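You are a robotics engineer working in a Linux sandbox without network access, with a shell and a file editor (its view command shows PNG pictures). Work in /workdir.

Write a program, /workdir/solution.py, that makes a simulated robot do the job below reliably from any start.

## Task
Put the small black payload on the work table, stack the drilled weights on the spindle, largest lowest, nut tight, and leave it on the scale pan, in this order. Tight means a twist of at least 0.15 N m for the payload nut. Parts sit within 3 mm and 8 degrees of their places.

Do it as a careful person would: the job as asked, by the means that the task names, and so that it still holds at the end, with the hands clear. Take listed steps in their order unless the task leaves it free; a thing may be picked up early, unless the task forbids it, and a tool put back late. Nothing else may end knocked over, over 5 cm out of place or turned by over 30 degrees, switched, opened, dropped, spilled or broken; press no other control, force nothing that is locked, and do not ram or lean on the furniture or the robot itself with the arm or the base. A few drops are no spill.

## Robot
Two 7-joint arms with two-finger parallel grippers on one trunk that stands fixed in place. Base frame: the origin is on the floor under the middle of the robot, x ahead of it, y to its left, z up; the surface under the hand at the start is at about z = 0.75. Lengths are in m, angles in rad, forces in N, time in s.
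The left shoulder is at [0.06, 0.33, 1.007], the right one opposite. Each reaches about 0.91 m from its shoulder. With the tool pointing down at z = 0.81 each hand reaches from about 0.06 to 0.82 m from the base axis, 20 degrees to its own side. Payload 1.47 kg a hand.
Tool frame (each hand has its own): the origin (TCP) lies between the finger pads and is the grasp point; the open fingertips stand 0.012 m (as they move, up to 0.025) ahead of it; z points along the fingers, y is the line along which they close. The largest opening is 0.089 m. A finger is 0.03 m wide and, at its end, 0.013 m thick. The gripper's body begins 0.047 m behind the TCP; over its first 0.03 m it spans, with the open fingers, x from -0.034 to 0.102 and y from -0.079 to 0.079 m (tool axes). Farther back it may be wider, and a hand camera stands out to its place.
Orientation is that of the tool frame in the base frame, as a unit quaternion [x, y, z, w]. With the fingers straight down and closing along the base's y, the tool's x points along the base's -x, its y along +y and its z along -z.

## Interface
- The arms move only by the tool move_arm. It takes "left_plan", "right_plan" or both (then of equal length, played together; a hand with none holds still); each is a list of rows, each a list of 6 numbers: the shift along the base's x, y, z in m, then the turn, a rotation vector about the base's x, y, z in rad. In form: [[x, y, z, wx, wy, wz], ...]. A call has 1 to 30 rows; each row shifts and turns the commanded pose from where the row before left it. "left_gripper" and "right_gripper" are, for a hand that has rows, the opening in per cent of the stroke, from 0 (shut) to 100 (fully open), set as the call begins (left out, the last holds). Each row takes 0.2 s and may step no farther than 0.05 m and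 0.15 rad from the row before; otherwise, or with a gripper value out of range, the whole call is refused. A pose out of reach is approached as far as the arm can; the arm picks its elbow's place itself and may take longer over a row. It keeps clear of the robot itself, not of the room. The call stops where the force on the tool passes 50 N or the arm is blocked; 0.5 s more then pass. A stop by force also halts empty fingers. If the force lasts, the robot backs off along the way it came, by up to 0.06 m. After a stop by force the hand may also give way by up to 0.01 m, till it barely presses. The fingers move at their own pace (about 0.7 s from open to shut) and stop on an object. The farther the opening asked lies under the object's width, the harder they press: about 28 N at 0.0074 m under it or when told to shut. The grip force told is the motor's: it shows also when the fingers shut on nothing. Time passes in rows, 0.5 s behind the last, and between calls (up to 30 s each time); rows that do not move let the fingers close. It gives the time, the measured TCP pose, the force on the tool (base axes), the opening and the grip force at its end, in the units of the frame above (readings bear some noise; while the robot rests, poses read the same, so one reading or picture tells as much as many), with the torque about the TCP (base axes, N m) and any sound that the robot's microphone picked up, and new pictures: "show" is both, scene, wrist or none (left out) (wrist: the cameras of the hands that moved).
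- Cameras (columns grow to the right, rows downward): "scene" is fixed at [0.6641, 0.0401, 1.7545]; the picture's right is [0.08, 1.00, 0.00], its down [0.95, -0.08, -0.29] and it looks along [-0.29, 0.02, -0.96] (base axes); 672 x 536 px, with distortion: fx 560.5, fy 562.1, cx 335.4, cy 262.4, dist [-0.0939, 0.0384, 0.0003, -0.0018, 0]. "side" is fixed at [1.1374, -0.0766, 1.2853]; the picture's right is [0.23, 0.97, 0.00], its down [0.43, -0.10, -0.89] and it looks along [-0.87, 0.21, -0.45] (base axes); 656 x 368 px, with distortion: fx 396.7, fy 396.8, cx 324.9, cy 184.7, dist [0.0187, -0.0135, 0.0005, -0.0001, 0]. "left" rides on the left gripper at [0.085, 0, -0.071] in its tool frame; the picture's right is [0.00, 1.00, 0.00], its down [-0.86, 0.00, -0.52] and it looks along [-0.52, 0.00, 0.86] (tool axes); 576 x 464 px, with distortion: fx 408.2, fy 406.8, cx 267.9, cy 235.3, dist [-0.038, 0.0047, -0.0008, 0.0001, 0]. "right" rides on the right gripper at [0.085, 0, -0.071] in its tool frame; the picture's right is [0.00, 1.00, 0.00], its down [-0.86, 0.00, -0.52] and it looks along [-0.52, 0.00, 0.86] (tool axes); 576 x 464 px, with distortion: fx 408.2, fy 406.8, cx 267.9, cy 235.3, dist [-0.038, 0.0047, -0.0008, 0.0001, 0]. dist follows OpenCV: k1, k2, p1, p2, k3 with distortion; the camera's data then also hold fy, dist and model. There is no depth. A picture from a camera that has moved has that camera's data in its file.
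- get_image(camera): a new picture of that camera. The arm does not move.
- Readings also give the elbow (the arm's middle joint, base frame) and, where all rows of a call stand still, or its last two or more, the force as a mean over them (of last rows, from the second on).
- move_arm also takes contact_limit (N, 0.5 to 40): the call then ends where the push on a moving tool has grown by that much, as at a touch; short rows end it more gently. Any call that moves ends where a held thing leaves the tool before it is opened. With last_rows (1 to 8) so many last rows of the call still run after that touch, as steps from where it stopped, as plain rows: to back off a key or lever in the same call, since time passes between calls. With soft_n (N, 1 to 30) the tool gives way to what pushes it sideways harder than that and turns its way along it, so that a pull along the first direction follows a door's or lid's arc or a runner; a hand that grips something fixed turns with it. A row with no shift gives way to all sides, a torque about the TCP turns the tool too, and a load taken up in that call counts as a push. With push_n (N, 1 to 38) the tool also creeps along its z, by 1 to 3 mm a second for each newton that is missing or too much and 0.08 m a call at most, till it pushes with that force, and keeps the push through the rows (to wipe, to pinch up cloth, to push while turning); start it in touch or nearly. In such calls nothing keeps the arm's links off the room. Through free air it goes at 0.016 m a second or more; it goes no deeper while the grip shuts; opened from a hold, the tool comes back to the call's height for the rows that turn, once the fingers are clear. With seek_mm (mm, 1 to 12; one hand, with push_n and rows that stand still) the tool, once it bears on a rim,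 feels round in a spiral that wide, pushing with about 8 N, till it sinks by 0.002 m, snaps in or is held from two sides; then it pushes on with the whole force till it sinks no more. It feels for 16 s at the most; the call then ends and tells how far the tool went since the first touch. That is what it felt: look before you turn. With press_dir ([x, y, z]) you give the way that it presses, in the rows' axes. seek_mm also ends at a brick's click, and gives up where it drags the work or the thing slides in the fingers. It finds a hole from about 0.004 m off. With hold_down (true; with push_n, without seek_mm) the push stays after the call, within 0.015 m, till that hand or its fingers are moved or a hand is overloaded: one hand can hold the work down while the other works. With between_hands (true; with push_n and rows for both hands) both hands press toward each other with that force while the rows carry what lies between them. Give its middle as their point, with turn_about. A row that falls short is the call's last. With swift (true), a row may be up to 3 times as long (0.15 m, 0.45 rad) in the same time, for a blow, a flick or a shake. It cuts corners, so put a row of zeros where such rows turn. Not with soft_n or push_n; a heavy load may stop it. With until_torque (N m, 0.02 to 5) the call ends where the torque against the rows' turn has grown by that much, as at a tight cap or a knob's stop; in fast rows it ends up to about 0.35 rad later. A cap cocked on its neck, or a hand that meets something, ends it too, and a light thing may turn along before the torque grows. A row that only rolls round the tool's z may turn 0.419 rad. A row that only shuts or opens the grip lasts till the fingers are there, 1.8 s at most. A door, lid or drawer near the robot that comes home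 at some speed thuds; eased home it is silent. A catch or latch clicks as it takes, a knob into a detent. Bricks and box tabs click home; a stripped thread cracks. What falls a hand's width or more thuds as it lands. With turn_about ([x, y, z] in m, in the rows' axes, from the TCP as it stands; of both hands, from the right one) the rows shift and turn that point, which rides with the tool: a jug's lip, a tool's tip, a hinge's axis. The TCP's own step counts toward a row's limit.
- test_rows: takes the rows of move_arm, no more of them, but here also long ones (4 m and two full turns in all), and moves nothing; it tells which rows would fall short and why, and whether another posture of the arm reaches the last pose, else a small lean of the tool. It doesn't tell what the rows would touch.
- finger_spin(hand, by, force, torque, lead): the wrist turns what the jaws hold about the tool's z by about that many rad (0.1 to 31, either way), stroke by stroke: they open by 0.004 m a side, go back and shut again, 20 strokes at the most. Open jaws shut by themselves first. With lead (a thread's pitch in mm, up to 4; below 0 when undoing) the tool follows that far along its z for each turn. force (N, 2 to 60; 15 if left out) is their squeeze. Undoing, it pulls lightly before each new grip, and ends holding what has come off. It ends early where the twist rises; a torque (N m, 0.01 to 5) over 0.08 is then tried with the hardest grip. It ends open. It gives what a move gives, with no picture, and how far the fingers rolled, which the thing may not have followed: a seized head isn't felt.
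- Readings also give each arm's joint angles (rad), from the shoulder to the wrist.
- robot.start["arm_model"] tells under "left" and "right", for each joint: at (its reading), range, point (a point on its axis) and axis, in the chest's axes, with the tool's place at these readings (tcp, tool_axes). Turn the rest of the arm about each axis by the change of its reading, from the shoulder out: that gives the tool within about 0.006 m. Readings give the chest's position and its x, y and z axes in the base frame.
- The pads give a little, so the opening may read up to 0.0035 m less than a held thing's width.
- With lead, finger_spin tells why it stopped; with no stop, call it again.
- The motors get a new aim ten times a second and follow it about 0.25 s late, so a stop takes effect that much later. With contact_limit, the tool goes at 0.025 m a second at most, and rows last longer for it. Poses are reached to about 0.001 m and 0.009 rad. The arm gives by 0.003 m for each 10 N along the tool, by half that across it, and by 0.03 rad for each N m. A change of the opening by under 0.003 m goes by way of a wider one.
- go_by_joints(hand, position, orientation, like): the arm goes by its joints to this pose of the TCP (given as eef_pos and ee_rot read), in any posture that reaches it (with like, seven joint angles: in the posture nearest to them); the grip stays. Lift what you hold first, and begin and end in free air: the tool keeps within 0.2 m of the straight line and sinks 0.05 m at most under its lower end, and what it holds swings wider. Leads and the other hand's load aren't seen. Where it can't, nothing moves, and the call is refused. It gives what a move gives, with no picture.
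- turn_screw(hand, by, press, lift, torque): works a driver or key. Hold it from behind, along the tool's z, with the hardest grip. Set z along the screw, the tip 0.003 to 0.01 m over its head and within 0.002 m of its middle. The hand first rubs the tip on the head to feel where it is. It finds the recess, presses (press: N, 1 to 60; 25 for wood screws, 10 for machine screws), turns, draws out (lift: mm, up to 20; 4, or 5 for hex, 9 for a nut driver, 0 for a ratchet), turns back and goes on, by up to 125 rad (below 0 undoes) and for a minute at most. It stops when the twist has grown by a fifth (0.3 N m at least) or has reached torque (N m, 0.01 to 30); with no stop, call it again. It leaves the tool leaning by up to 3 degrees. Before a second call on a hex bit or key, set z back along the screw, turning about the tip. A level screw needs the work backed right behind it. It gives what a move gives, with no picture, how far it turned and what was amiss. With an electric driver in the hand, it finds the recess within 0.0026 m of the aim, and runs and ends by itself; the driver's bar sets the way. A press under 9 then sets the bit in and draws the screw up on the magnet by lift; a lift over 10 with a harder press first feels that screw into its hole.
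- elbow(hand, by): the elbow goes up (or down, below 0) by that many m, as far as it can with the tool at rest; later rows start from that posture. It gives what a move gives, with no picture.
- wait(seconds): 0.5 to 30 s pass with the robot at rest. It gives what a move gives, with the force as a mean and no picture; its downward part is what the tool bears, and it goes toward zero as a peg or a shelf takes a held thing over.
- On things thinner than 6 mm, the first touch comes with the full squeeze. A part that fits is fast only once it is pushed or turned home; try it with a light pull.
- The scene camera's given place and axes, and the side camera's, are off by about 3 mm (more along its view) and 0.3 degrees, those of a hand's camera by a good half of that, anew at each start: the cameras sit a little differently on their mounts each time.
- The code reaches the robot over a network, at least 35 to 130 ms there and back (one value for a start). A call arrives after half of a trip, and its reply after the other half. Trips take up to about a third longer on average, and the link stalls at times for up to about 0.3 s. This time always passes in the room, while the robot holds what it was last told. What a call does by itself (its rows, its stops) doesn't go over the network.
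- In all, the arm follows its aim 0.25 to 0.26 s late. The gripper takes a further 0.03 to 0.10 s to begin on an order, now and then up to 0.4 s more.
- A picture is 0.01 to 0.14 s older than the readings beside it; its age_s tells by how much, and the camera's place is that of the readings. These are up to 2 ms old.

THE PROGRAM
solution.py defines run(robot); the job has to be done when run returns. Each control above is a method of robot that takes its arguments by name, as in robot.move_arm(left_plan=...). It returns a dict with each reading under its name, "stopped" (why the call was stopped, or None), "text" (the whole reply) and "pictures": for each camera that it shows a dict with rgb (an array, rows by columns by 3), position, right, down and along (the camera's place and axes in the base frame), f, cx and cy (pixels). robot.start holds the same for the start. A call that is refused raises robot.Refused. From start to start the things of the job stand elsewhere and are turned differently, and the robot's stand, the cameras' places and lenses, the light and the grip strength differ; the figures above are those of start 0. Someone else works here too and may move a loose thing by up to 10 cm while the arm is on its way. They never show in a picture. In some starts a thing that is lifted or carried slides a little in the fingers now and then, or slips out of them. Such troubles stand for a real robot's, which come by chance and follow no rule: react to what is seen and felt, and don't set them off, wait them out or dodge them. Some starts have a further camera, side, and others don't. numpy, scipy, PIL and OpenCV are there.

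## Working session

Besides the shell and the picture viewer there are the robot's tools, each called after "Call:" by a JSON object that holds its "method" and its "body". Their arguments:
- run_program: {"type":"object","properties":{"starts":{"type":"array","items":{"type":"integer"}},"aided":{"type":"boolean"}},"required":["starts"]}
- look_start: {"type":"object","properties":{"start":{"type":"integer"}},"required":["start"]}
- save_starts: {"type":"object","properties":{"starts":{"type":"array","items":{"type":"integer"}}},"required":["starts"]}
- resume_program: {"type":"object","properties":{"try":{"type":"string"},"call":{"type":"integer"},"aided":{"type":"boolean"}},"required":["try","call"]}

Start 0 reads:
time: 0.0
left_eef_pos: [0.35, 0.1755, 1.1569]
left_ee_rot: [0.0, 1.0, 0.001, 0.0]
left_ft_force: [-0.5, -1.0, -0.3]
left_wrist_torque: [0.0, 0.0, 0.01]
left_gripper_width: 0.0886
left_grip_force: 0.1
left_joint angles: [0.909, -0.478, -0.286, 1.923, -0.133, 1.679, -2.501]
left_elbow: [0.015, 0.4081, 1.2926]
right_eef_pos: [0.3727, -0.1199, 1.1911]
right_ee_rot: [0.0, 1.0, 0.0, 0.0]
right_ft_force: [-0.4, 0.2, 0.6]
right_wrist_torque: [0.01, 0.0, -0.01]
right_gripper_width: 0.0887
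right_grip_force: 0.1
right_joint angles: [1.004, -0.276, -0.323, 1.658, -0.087, 1.745, -2.463]
right_elbow: [0.0586, -0.3653, 1.3018]
chest position: [0.0001, 0.0, 1.0071]
chest axes: [[1.0, 0.0, 0.0], [0.0, 1.0, 0.0], [0.0, 0.0, 1.0]]
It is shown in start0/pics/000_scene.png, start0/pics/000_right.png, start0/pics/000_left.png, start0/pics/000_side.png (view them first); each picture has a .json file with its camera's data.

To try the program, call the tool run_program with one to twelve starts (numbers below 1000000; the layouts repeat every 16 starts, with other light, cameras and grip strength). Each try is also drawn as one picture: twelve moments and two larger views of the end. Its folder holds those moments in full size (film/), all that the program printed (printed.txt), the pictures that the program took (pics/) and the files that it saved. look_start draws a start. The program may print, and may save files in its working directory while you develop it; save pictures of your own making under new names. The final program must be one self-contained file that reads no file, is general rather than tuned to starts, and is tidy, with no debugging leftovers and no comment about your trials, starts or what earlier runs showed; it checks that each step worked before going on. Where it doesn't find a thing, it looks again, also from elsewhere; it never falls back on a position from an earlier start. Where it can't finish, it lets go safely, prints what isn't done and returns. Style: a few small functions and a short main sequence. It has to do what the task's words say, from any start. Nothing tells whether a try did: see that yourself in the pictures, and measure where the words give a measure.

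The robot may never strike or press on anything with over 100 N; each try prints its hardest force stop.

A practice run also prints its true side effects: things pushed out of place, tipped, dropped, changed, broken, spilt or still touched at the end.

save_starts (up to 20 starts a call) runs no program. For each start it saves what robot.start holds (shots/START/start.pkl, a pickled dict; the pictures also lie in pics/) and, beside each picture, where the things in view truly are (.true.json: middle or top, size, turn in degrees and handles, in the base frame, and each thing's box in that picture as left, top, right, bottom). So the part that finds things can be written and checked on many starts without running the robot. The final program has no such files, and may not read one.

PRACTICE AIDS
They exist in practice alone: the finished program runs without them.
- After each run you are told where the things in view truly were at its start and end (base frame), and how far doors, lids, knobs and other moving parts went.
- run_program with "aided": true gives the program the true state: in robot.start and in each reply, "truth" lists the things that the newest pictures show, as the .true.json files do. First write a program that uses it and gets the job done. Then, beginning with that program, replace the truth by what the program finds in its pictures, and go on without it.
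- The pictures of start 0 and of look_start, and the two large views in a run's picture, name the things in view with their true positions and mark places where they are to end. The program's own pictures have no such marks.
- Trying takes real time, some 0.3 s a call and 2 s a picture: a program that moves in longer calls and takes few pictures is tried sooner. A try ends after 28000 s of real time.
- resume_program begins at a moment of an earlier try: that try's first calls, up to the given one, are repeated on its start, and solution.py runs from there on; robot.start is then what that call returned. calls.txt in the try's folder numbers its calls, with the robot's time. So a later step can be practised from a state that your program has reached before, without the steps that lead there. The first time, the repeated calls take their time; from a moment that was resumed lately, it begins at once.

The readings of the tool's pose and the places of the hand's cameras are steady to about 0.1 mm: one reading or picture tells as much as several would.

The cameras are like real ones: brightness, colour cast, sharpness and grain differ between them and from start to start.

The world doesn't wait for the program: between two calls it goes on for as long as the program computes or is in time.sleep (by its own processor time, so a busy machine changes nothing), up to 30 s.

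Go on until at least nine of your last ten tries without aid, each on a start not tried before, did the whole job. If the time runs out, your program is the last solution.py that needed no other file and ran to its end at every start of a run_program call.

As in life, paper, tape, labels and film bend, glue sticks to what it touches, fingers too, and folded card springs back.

```bash
cd /workdir; ls -laR . | head -60; nproc; free -g; python3 -c "import cv2, scipy, numpy; print(cv2.__version__, scipy.__version__, numpy.__version__)"; python3 --version
```

```text
.:
total 16
drwxr-xr-x  4 agent agent 4096 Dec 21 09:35 .
drwxr-xr-x 22 root  root  4096 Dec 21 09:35 ..
drwxr-xr-x  2 agent agent 4096 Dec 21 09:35 pics
drwxr-xr-x  3 agent agent 4096 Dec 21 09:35 start0

./pics:
total 8
drwxr-xr-x 2 agent agent 4096 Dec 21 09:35 .
drwxr-xr-x 4 agent agent 4096 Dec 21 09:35 ..

./start0:
total 12
drwxr-xr-x 3 agent agent 4096 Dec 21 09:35 .
drwxr-xr-x 4 agent agent 4096 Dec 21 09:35 ..
drwxr-xr-x 2 agent agent 4096 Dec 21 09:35 pics

./start0/pics:
total 1516
drwxr-xr-x 2 agent agent   4096 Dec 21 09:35 .
drwxr-xr-x 3 agent agent   4096 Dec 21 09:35 ..
-rw-r--r-- 1 agent agent    273 Jan  1  1970 000_left.json
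-rw-r--r-- 1 agent agent 348525 Jan  1  1970 000_left.png
-rw-r--r-- 1 agent agent    275 Jan  1  1970 000_right.json
-rw-r--r-- 1 agent agent 366825 Jan  1  1970 000_right.png
-rw-r--r-- 1 agent agent    276 Jan  1  1970 000_scene.json
-rw-r--r-- 1 agent agent 459754 Jan  1  1970 000_scene.png
-rw-r--r-- 1 agent agent    277 Jan  1  1970 000_side.json
-rw-r--r-- 1 agent agent 342225 Jan  1  1970 000_side.png
2
               total        used        free      shared  buff/cache   available
Mem:               3           0           3           0           0           3
Swap:              0           0           0
4.12.0 1.16.1 2.3.5
Python 3.13.15
```

View /workdir/start0/pics/000_scene.png

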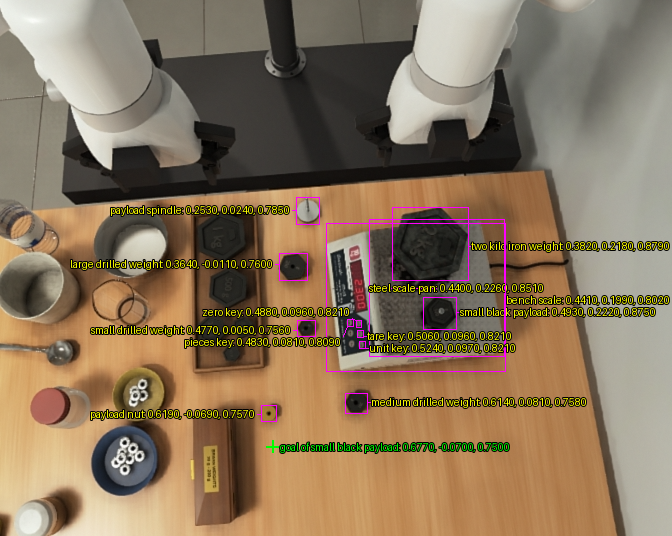

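View /workdir/start0/pics/000_right.png

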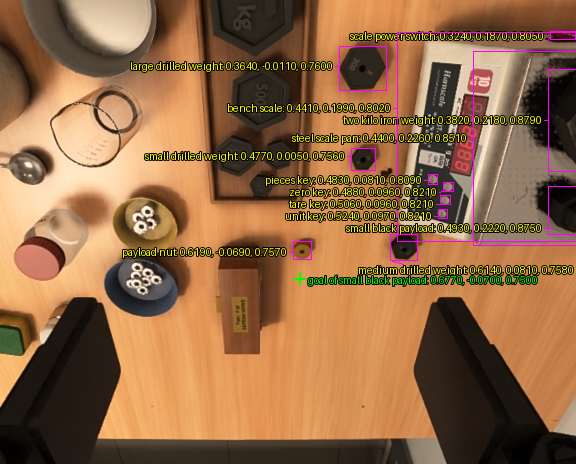

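View /workdir/start0/pics/000_left.png

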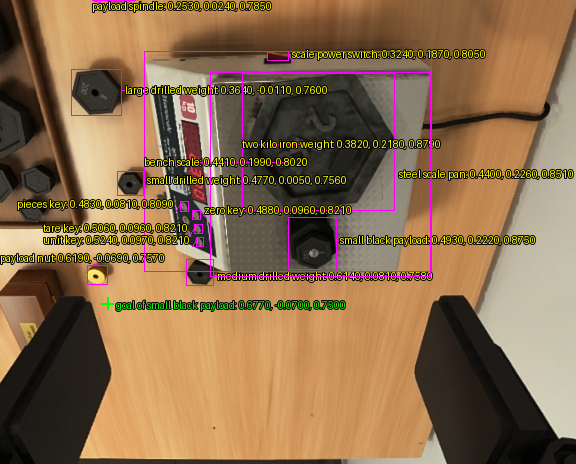

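View /workdir/start0/pics/000_side.png

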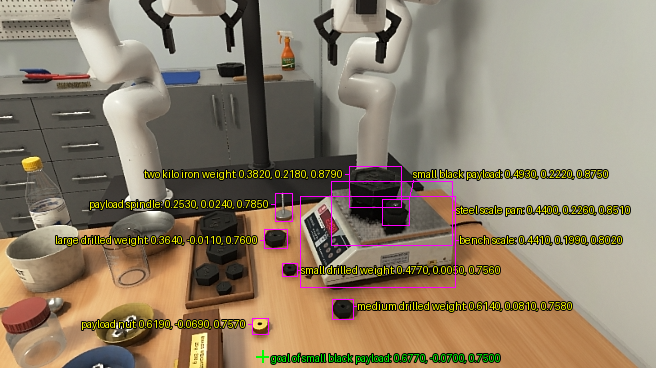

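Call:
{"method": "save_starts", "body": {"starts": [0,1,2,3,4,5,6,7,8,9,10,11,12,13,14,15]}}

```text
shots/0: start.pkl, pics/000_scene.true.json, pics/000_right.true.json, pics/000_left.true.json, pics/000_side.true.json
shots/1: start.pkl, pics/000_scene.true.json, pics/000_right.true.json, pics/000_left.true.json, pics/000_side.true.json
shots/2: start.pkl, pics/000_scene.true.json, pics/000_right.true.json, pics/000_left.true.json, pics/000_side.true.json
shots/3: start.pkl, pics/000_scene.true.json, pics/000_right.true.json, pics/000_left.true.json, pics/000_side.true.json
shots/4: start.pkl, pics/000_scene.true.json, pics/000_right.true.json, pics/000_left.true.json, pics/000_side.true.json
shots/5: start.pkl, pics/000_scene.true.json, pics/000_right.true.json, pics/000_left.true.json, pics/000_side.true.json
shots/6: start.pkl, pics/000_scene.true.json, pics/000_right.true.json, pics/000_left.true.json, pics/000_side.true.json
shots/7: start.pkl, pics/000_scene.true.json, pics/000_right.true.json, pics/000_left.true.json, pics/000_side.true.json
shots/8: start.pkl, pics/000_scene.true.json, pics/000_right.true.json, pics/000_left.true.json, pics/000_side.true.json
shots/9: start.pkl, pics/000_scene.true.json, pics/000_right.true.json, pics/000_left.true.json, pics/000_side.true.json
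shots/10: start.pkl, pics/000_scene.true.json, pics/000_right.true.json, pics/000_left.true.json, pics/000_side.true.json
shots/11: start.pkl, pics/000_scene.true.json, pics/000_right.true.json, pics/000_left.true.json, pics/000_side.true.json
shots/12: start.pkl, pics/000_scene.true.json, pics/000_right.true.json, pics/000_left.true.json, pics/000_side.true.json
shots/13: start.pkl, pics/000_scene.true.json, pics/000_right.true.json, pics/000_left.true.json, pics/000_side.true.json
shots/14: start.pkl, pics/000_scene.true.json, pics/000_right.true.json, pics/000_left.true.json, pics/000_side.true.json
shots/15: start.pkl, pics/000_scene.true.json, pics/000_right.true.json, pics/000_left.true.json, pics/000_side.true.json
```

```bash
cd /workdir; cat start0/pics/*.json; ls -R shots | head -40
```

```text
{"position": [0.2655, 0.176, 1.2274], "right": [-0.0011, 1.0, 0.0023], "down": [0.8552, -0.0003, 0.5182], "along": [0.5182, 0.0025, -0.8552], "f": 408.2, "cx": 267.9, "cy": 235.3, "fy": 406.8, "dist": [-0.038, 0.0047, -0.0008, 0.0001, 0], "model": "radial", "age_s": 0.017}{"position": [0.2876, -0.1199, 1.2618], "right": [-0.0002, 1.0, 0.0014], "down": [0.8556, -0.0005, 0.5177], "along": [0.5177, 0.0012, -0.8556], "f": 408.2, "cx": 267.9, "cy": 235.3, "fy": 406.8, "dist": [-0.038, 0.0047, -0.0008, 0.0001, 0], "model": "radial", "age_s": 0.015}{"position": [0.6641, 0.0401, 1.7545], "right": [0.0845, 0.9964, 0.0], "down": [0.9525, -0.0807, -0.2936], "along": [-0.2925, 0.0248, -0.9559], "f": 560.5, "cx": 335.4, "cy": 262.4, "fy": 562.1, "dist": [-0.0939, 0.0384, 0.0003, -0.0018, 0], "model": "radial", "age_s": 0.057}{"position": [1.1374, -0.0766, 1.2853], "right": [0.2319, 0.9727, 0.0], "down": [0.4346, -0.1036, -0.8947], "along": [-0.8703, 0.2075, -0.4467], "f": 396.7, "cx":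 324.9, "cy": 184.7, "fy": 396.8, "dist": [0.0187, -0.0135, 0.0005, -0.0001, 0], "model": "radial", "age_s": 0.105}shots:
0
1
10
11
12
13
14
15
2
3
4
5
6
7
8
9

shots/0:
pics
start.pkl

shots/0/pics:
000_left.json
000_left.png
000_left.true.json
000_right.json
000_right.png
000_right.true.json
000_scene.json
000_scene.png
000_scene.true.json
000_side.json
000_side.png
000_side.true.json

shots/1:
pics
start.pkl
```

```bash
cd /workdir; cat shots/0/pics/000_scene.true.json; echo; python3 -c "
import pickle
s=pickle.load(open('shots/0/start.pkl','rb'))
for k,v in s.items():
    if k=='pictures':
        for c,p in v.items(): print(c,{a:(b if a!='rgb' else b.shape) for a,b in p.items()})
    else: print(k,repr(v))
"
```

```text
{"time_s": 0.0, "things": [{"name": "small black payload", "centre": [0.493, 0.222, 0.875], "size": [0.054, 0.046, 0.036], "yaw": 9.0, "tilt": 0, "foot_top_z": [0.857, 0.893], "box": [423, 297, 456, 329]}, {"name": "work table", "top": [0.657, -0.15, 0.75], "size": [0.894, 1.28], "yaw": 0.0}, {"name": "scale pan", "top": [0.496, 0.227, 0.857], "size": [0.096, 0.18], "yaw": 1.0}, {"name": "payload spindle", "centre": [0.253, 0.024, 0.785], "size": [0.044, 0.044, 0.07], "yaw": -87.0, "tilt": 0, "foot_top_z": [0.75, 0.82], "box": [296, 197, 319, 224]}, {"name": "large drilled weight", "centre": [0.364, -0.011, 0.76], "size": [0.054, 0.046, 0.021], "yaw": -25.0, "tilt": 0, "foot_top_z": [0.75, 0.771], "box": [279, 253, 307, 280]}, {"name": "medium drilled weight", "centre": [0.614, 0.081, 0.758], "size": [0.04, 0.034, 0.017], "yaw": 144.0, "tilt": 0, "foot_top_z": [0.75, 0.767], "box": [345, 393, 367, 413]}, {"name": "small drilled weight", "centre": [0.477, 0.005, 0.756], "size": [0.032, 0.027, 0.013], "yaw": -152.0, "tilt": 0, "foot_top_z": [0.75, 0.763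], "box": [297, 320, 315, 336]}, {"name": "payload nut", "centre": [0.619, -0.069, 0.757], "size": [0.026, 0.026, 0.014], "yaw": 48.0, "tilt": 0, "foot_top_z": [0.75, 0.764], "box": [261, 405, 276, 421]}, {"name": "two kilo iron weight", "centre": [0.382, 0.218, 0.879], "size": [0.129, 0.112, 0.044], "yaw": 37.0, "tilt": 0, "foot_top_z": [0.857, 0.901], "box": [392, 207, 468, 280]}, {"name": "steel scale pan", "centre": [0.44, 0.226, 0.851], "size": [0.214, 0.192, 0.013], "yaw": 1.0, "tilt": 0, "foot_top_z": [0.844, 0.857], "box": [369, 219, 504, 356]}, {"name": "scale power switch", "centre": [0.324, 0.187, 0.805], "handles": [[0.321, 0.187, 0.805]], "moves": "turns", "axis": [0.0, 0.0, -1.0], "pivot": [0.325, 0.186, 0.805], "now": 12.0, "shut_open": [-12.0, 12.0]}, {"name": "bench scale", "centre": [0.441, 0.199, 0.802], "size": [0.233, 0.289, 0.104], "yaw": 1.0, "tilt": 0, "foot_top_z": [0.75, 0.854], "box": [326, 223, 505, 371]}, {"name": "zero key", "centre": [0.488, 0.096, 0.821], "handles": [[0.488, 0.095, 0.822]], "moves": "slides", "axis": [-0.02, 0.63, -0.78], "now": -0.0, "shut_open": [0.0, 0.001], "box": [356, 320, 361, 327]}, {"name": "tare key", "centre": [0.506, 0.096, 0.821], "handles": [[0.506, 0.096, 0.822]], "moves": "slides", "axis": [-0.02, 0.63, -0.78], "now": -0.0, "shut_open": [0.0, 0.001], "box": [357, 330, 363, 337]}, {"name": "pieces key", "centre": [0.483, 0.081, 0.809], "handles": [[0.483, 0.08, 0.81]], "moves": "slides", "axis": [-0.02, 0.63, -0.78], "now": -0.0, "shut_open": [0.0, 0.001], "box": [347, 319, 353, 326]}, {"name": "unit key", "centre": [0.524, 0.097, 0.821], "handles": [[0.524, 0.096, 0.822]], "moves": "slides", "axis": [-0.02, 0.63, -0.78], "now": -0.0, "shut_open": [0.0, 0.001], "box": [359, 341, 365, 348]}]}
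stopped None
text 'time: 0.0\nleft_eef_pos: [0.35, 0.1755, 1.1569]\nleft_ee_rot: [0.0, 1.0, 0.001, 0.0]\nleft_ft_force: [-0.5, -1.0, -0.3]\nleft_wrist_torque: [0.0, 0.0, 0.01]\nleft_gripper_width: 0.0886\nleft_grip_force: 0.1\nleft_joint angles: [0.909, -0.478, -0.286, 1.923, -0.133, 1.679, -2.501]\nleft_elbow: [0.015, 0.4081, 1.2926]\nright_eef_pos: [0.3727, -0.1199, 1.1911]\nright_ee_rot: [0.0, 1.0, 0.0, 0.0]\nright_ft_force: [-0.4, 0.2, 0.6]\nright_wrist_torque: [0.01, 0.0, -0.01]\nright_gripper_width: 0.0887\nright_grip_force: 0.1\nright_joint angles: [1.004, -0.276, -0.323, 1.658, -0.087, 1.745, -2.463]\nright_elbow: [0.0586, -0.3653, 1.3018]\nchest position: [0.0001, 0.0, 1.0071]\nchest axes: [[1.0, 0.0, 0.0], [0.0, 1.0, 0.0], [0.0, 0.0, 1.0]]'
time 0.0
left_eef_pos [0.35, 0.1755, 1.1569]
left_ee_rot [0.0, 1.0, 0.001, 0.0]
left_ft_force [-0.5, -1.0, -0.3]
left_wrist_torque [0.0, 0.0, 0.01]
left_gripper_width 0.0886
left_grip_force 0.1
left_joint angles [0.909, -0.478, -0.286, 1.923, -0.133, 1.679, -2.501]
left_elbow [0.015, 0.4081, 1.2926]
right_eef_pos [0.3727, -0.1199, 1.1911]
right_ee_rot [0.0, 1.0, 0.0, 0.0]
right_ft_force [-0.4, 0.2, 0.6]
right_wrist_torque [0.01, 0.0, -0.01]
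right_gripper_width 0.0887
right_grip_force 0.1
right_joint angles [1.004, -0.276, -0.323, 1.658, -0.087, 1.745, -2.463]
right_elbow [0.0586, -0.3653, 1.3018]
chest position [0.0001, 0.0, 1.0071]
chest axes [[1.0, 0.0, 0.0], [0.0, 1.0, 0.0], [0.0, 0.0, 1.0]]
scene {'position': array([0.6641, 0.0401, 1.7545]), 'right': array([0.0845, 0.9964, 0.    ]), 'down': array([ 0.9525, -0.0807, -0.2936]), 'along': array([-0.2925,  0.0248, -0.9559]), 'f': 560.5, 'cx': 335.4, 'cy': 262.4, 'fy': 562.1, 'dist': array([-0.0939,  0.0384,  0.0003, -0.0018,  0.    ]), 'model': 'radial', 'age_s': 0.057, 'rgb': (536, 672, 3)}
right {'position': array([ 0.2876, -0.1199,  1.2618]), 'right': array([-2.0e-04,  1.0e+00,  1.4e-03]), 'down': array([ 8.556e-01, -5.000e-04,  5.177e-01]), 'along': array([ 0.5177,  0.0012, -0.8556]), 'f': 408.2, 'cx': 267.9, 'cy': 235.3, 'fy': 406.8, 'dist': array([-0.038 ,  0.0047, -0.0008,  0.0001,  0.    ]), 'model': 'radial', 'age_s': 0.015, 'rgb': (464, 576, 3)}
left {'position': array([0.2655, 0.176 , 1.2274]), 'right': array([-0.0011,  1.    ,  0.0023]), 'down': array([ 8.552e-01, -3.000e-04,  5.182e-01]), 'along': array([ 0.5182,  0.0025, -0.8552]), 'f': 408.2, 'cx': 267.9, 'cy': 235.3, 'fy': 406.8, 'dist': array([-0.038 ,  0.0047, -0.0008,  0.0001,  0.    ]), 'model': 'radial', 'age_s': 0.017, 'rgb': (464, 576, 3)}
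side {'position': array([ 1.1374, -0.0766,  1.2853]), 'right': array([0.2319, 0.9727, 0.    ]), 'down': array([ 0.4346, -0.1036, -0.8947]), 'along': array([-0.8703,  0.2075, -0.4467]), 'f': 396.7, 'cx': 324.9, 'cy': 184.7, 'fy': 396.8, 'dist': array([ 0.0187, -0.0135,  0.0005, -0.0001,  0.    ]), 'model': 'radial', 'age_s': 0.105, 'rgb': (368, 656, 3)}
arm_model {'left': {'at': [0.90967, -0.47874, -0.28676, 1.92335, -0.13282, 1.67936, -2.50193], 'range': [[-3.05433, 3.05433], [-2.02458, 2.05949], [-3.05433, 3.05433], [-0.05236, 3.15905], [-3.05433, 3.05433], [-1.65806, 3.10669], [-3.05433, 3.05433]], 'point': [[0.06, 0.33, 0.0], [0.06, 0.33, 0.0], [-0.0229, 0.4365, 0.2601], [0.0163, 0.4104, 0.2833], [0.2889, 0.2203, 0.3967], [0.2889, 0.2203, 0.3967], [0.35, 0.1751, 0.2997]], 'axis': [[0.0, 0.0, -1.0], [0.7894, 0.6139, 0.0], [0.2828, -0.3636, -0.8876], [0.603, 0.7871, -0.1303], [-0.7977, 0.5932, -0.1082], [0.5966, 0.8025, 0.0013], [-0.0007, -0.0011, 1.0]], 'slides': [False, False, False, False, False, False, False], 'tcp': [0.3501, 0.1753, 0.1499], 'tool_axes': [[-1.0, -0.0005, -0.0007], [-0.0005, 1.0, 0.0011], [0.0007, 0.0011, -1.0]]}, 'right': {'at': [1.00426, -0.27506, -0.32219, 1.65806, -0.08727, 1.74446, -2.46283], 'range': [[-3.05433, 3.05433], [-2.02458, 2.05949], [-3.05433, 3.05433], [-0.05236, 3.15905], [-3.05433, 3.05433], [-1.65806, 3.10669], [-3.05433, 3.05433]], 'point': [[0.06, -0.33, 0.0], [0.06, -0.33, 0.0], [0.0173, -0.3972, 0.282], [0.057, -0.3656, 0.2955], [0.3136, -0.1676, 0.4308], [0.3136, -0.1676, 0.4308], [0.3727, -0.1199, 0.3338]], 'axis': [[0.0, 0.0, 1.0], [-0.8438, 0.5367, 0.0], [-0.1458, -0.2292, 0.9624], [-0.6368, 0.7662, 0.086], [0.7669, 0.618, 0.1728], [-0.6275, 0.7786, 0.0002], [-0.0001, 0.0002, -1.0]], 'slides': [False, False, False, False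, False, False, False], 'tcp': [0.3727, -0.1199, 0.184], 'tool_axes': [[-1.0, 0.0004, 0.0001], [0.0004, 1.0, 0.0002], [-0.0001, 0.0002, -1.0]]}}
```

```bash
cd /workdir; mkdir -p viz; python3 -c "
import cv2,numpy as np
for g in range(4):
    ims=[]
    for i in range(4*g,4*g+4):
        im=cv2.imread(f'shots/{i}/pics/000_scene.png'); print(i,im.shape)
        c=np.zeros((600,760,3),np.uint8); h,w=im.shape[:2]; c[:min(h,600),:min(w,760)]=im[:600,:760]
        cv2.putText(c,str(i),(10,30),0,1,(0,255,0),2); ims.append(c)
    cv2.imwrite(f'viz/scene{g}.png',np.vstack([np.hstack(ims[:2]),np.hstack(ims[2:])]))
"
```

```text
0 (536, 672, 3)
1 (536, 672, 3)
2 (536, 672, 3)
3 (536, 672, 3)
4 (536, 672, 3)
5 (536, 672, 3)
6 (536, 672, 3)
7 (536, 672, 3)
8 (536, 672, 3)
9 (536, 672, 3)
10 (536, 672, 3)
11 (536, 672, 3)
12 (536, 672, 3)
13 (536, 672, 3)
14 (536, 672, 3)
15 (536, 672, 3)
```

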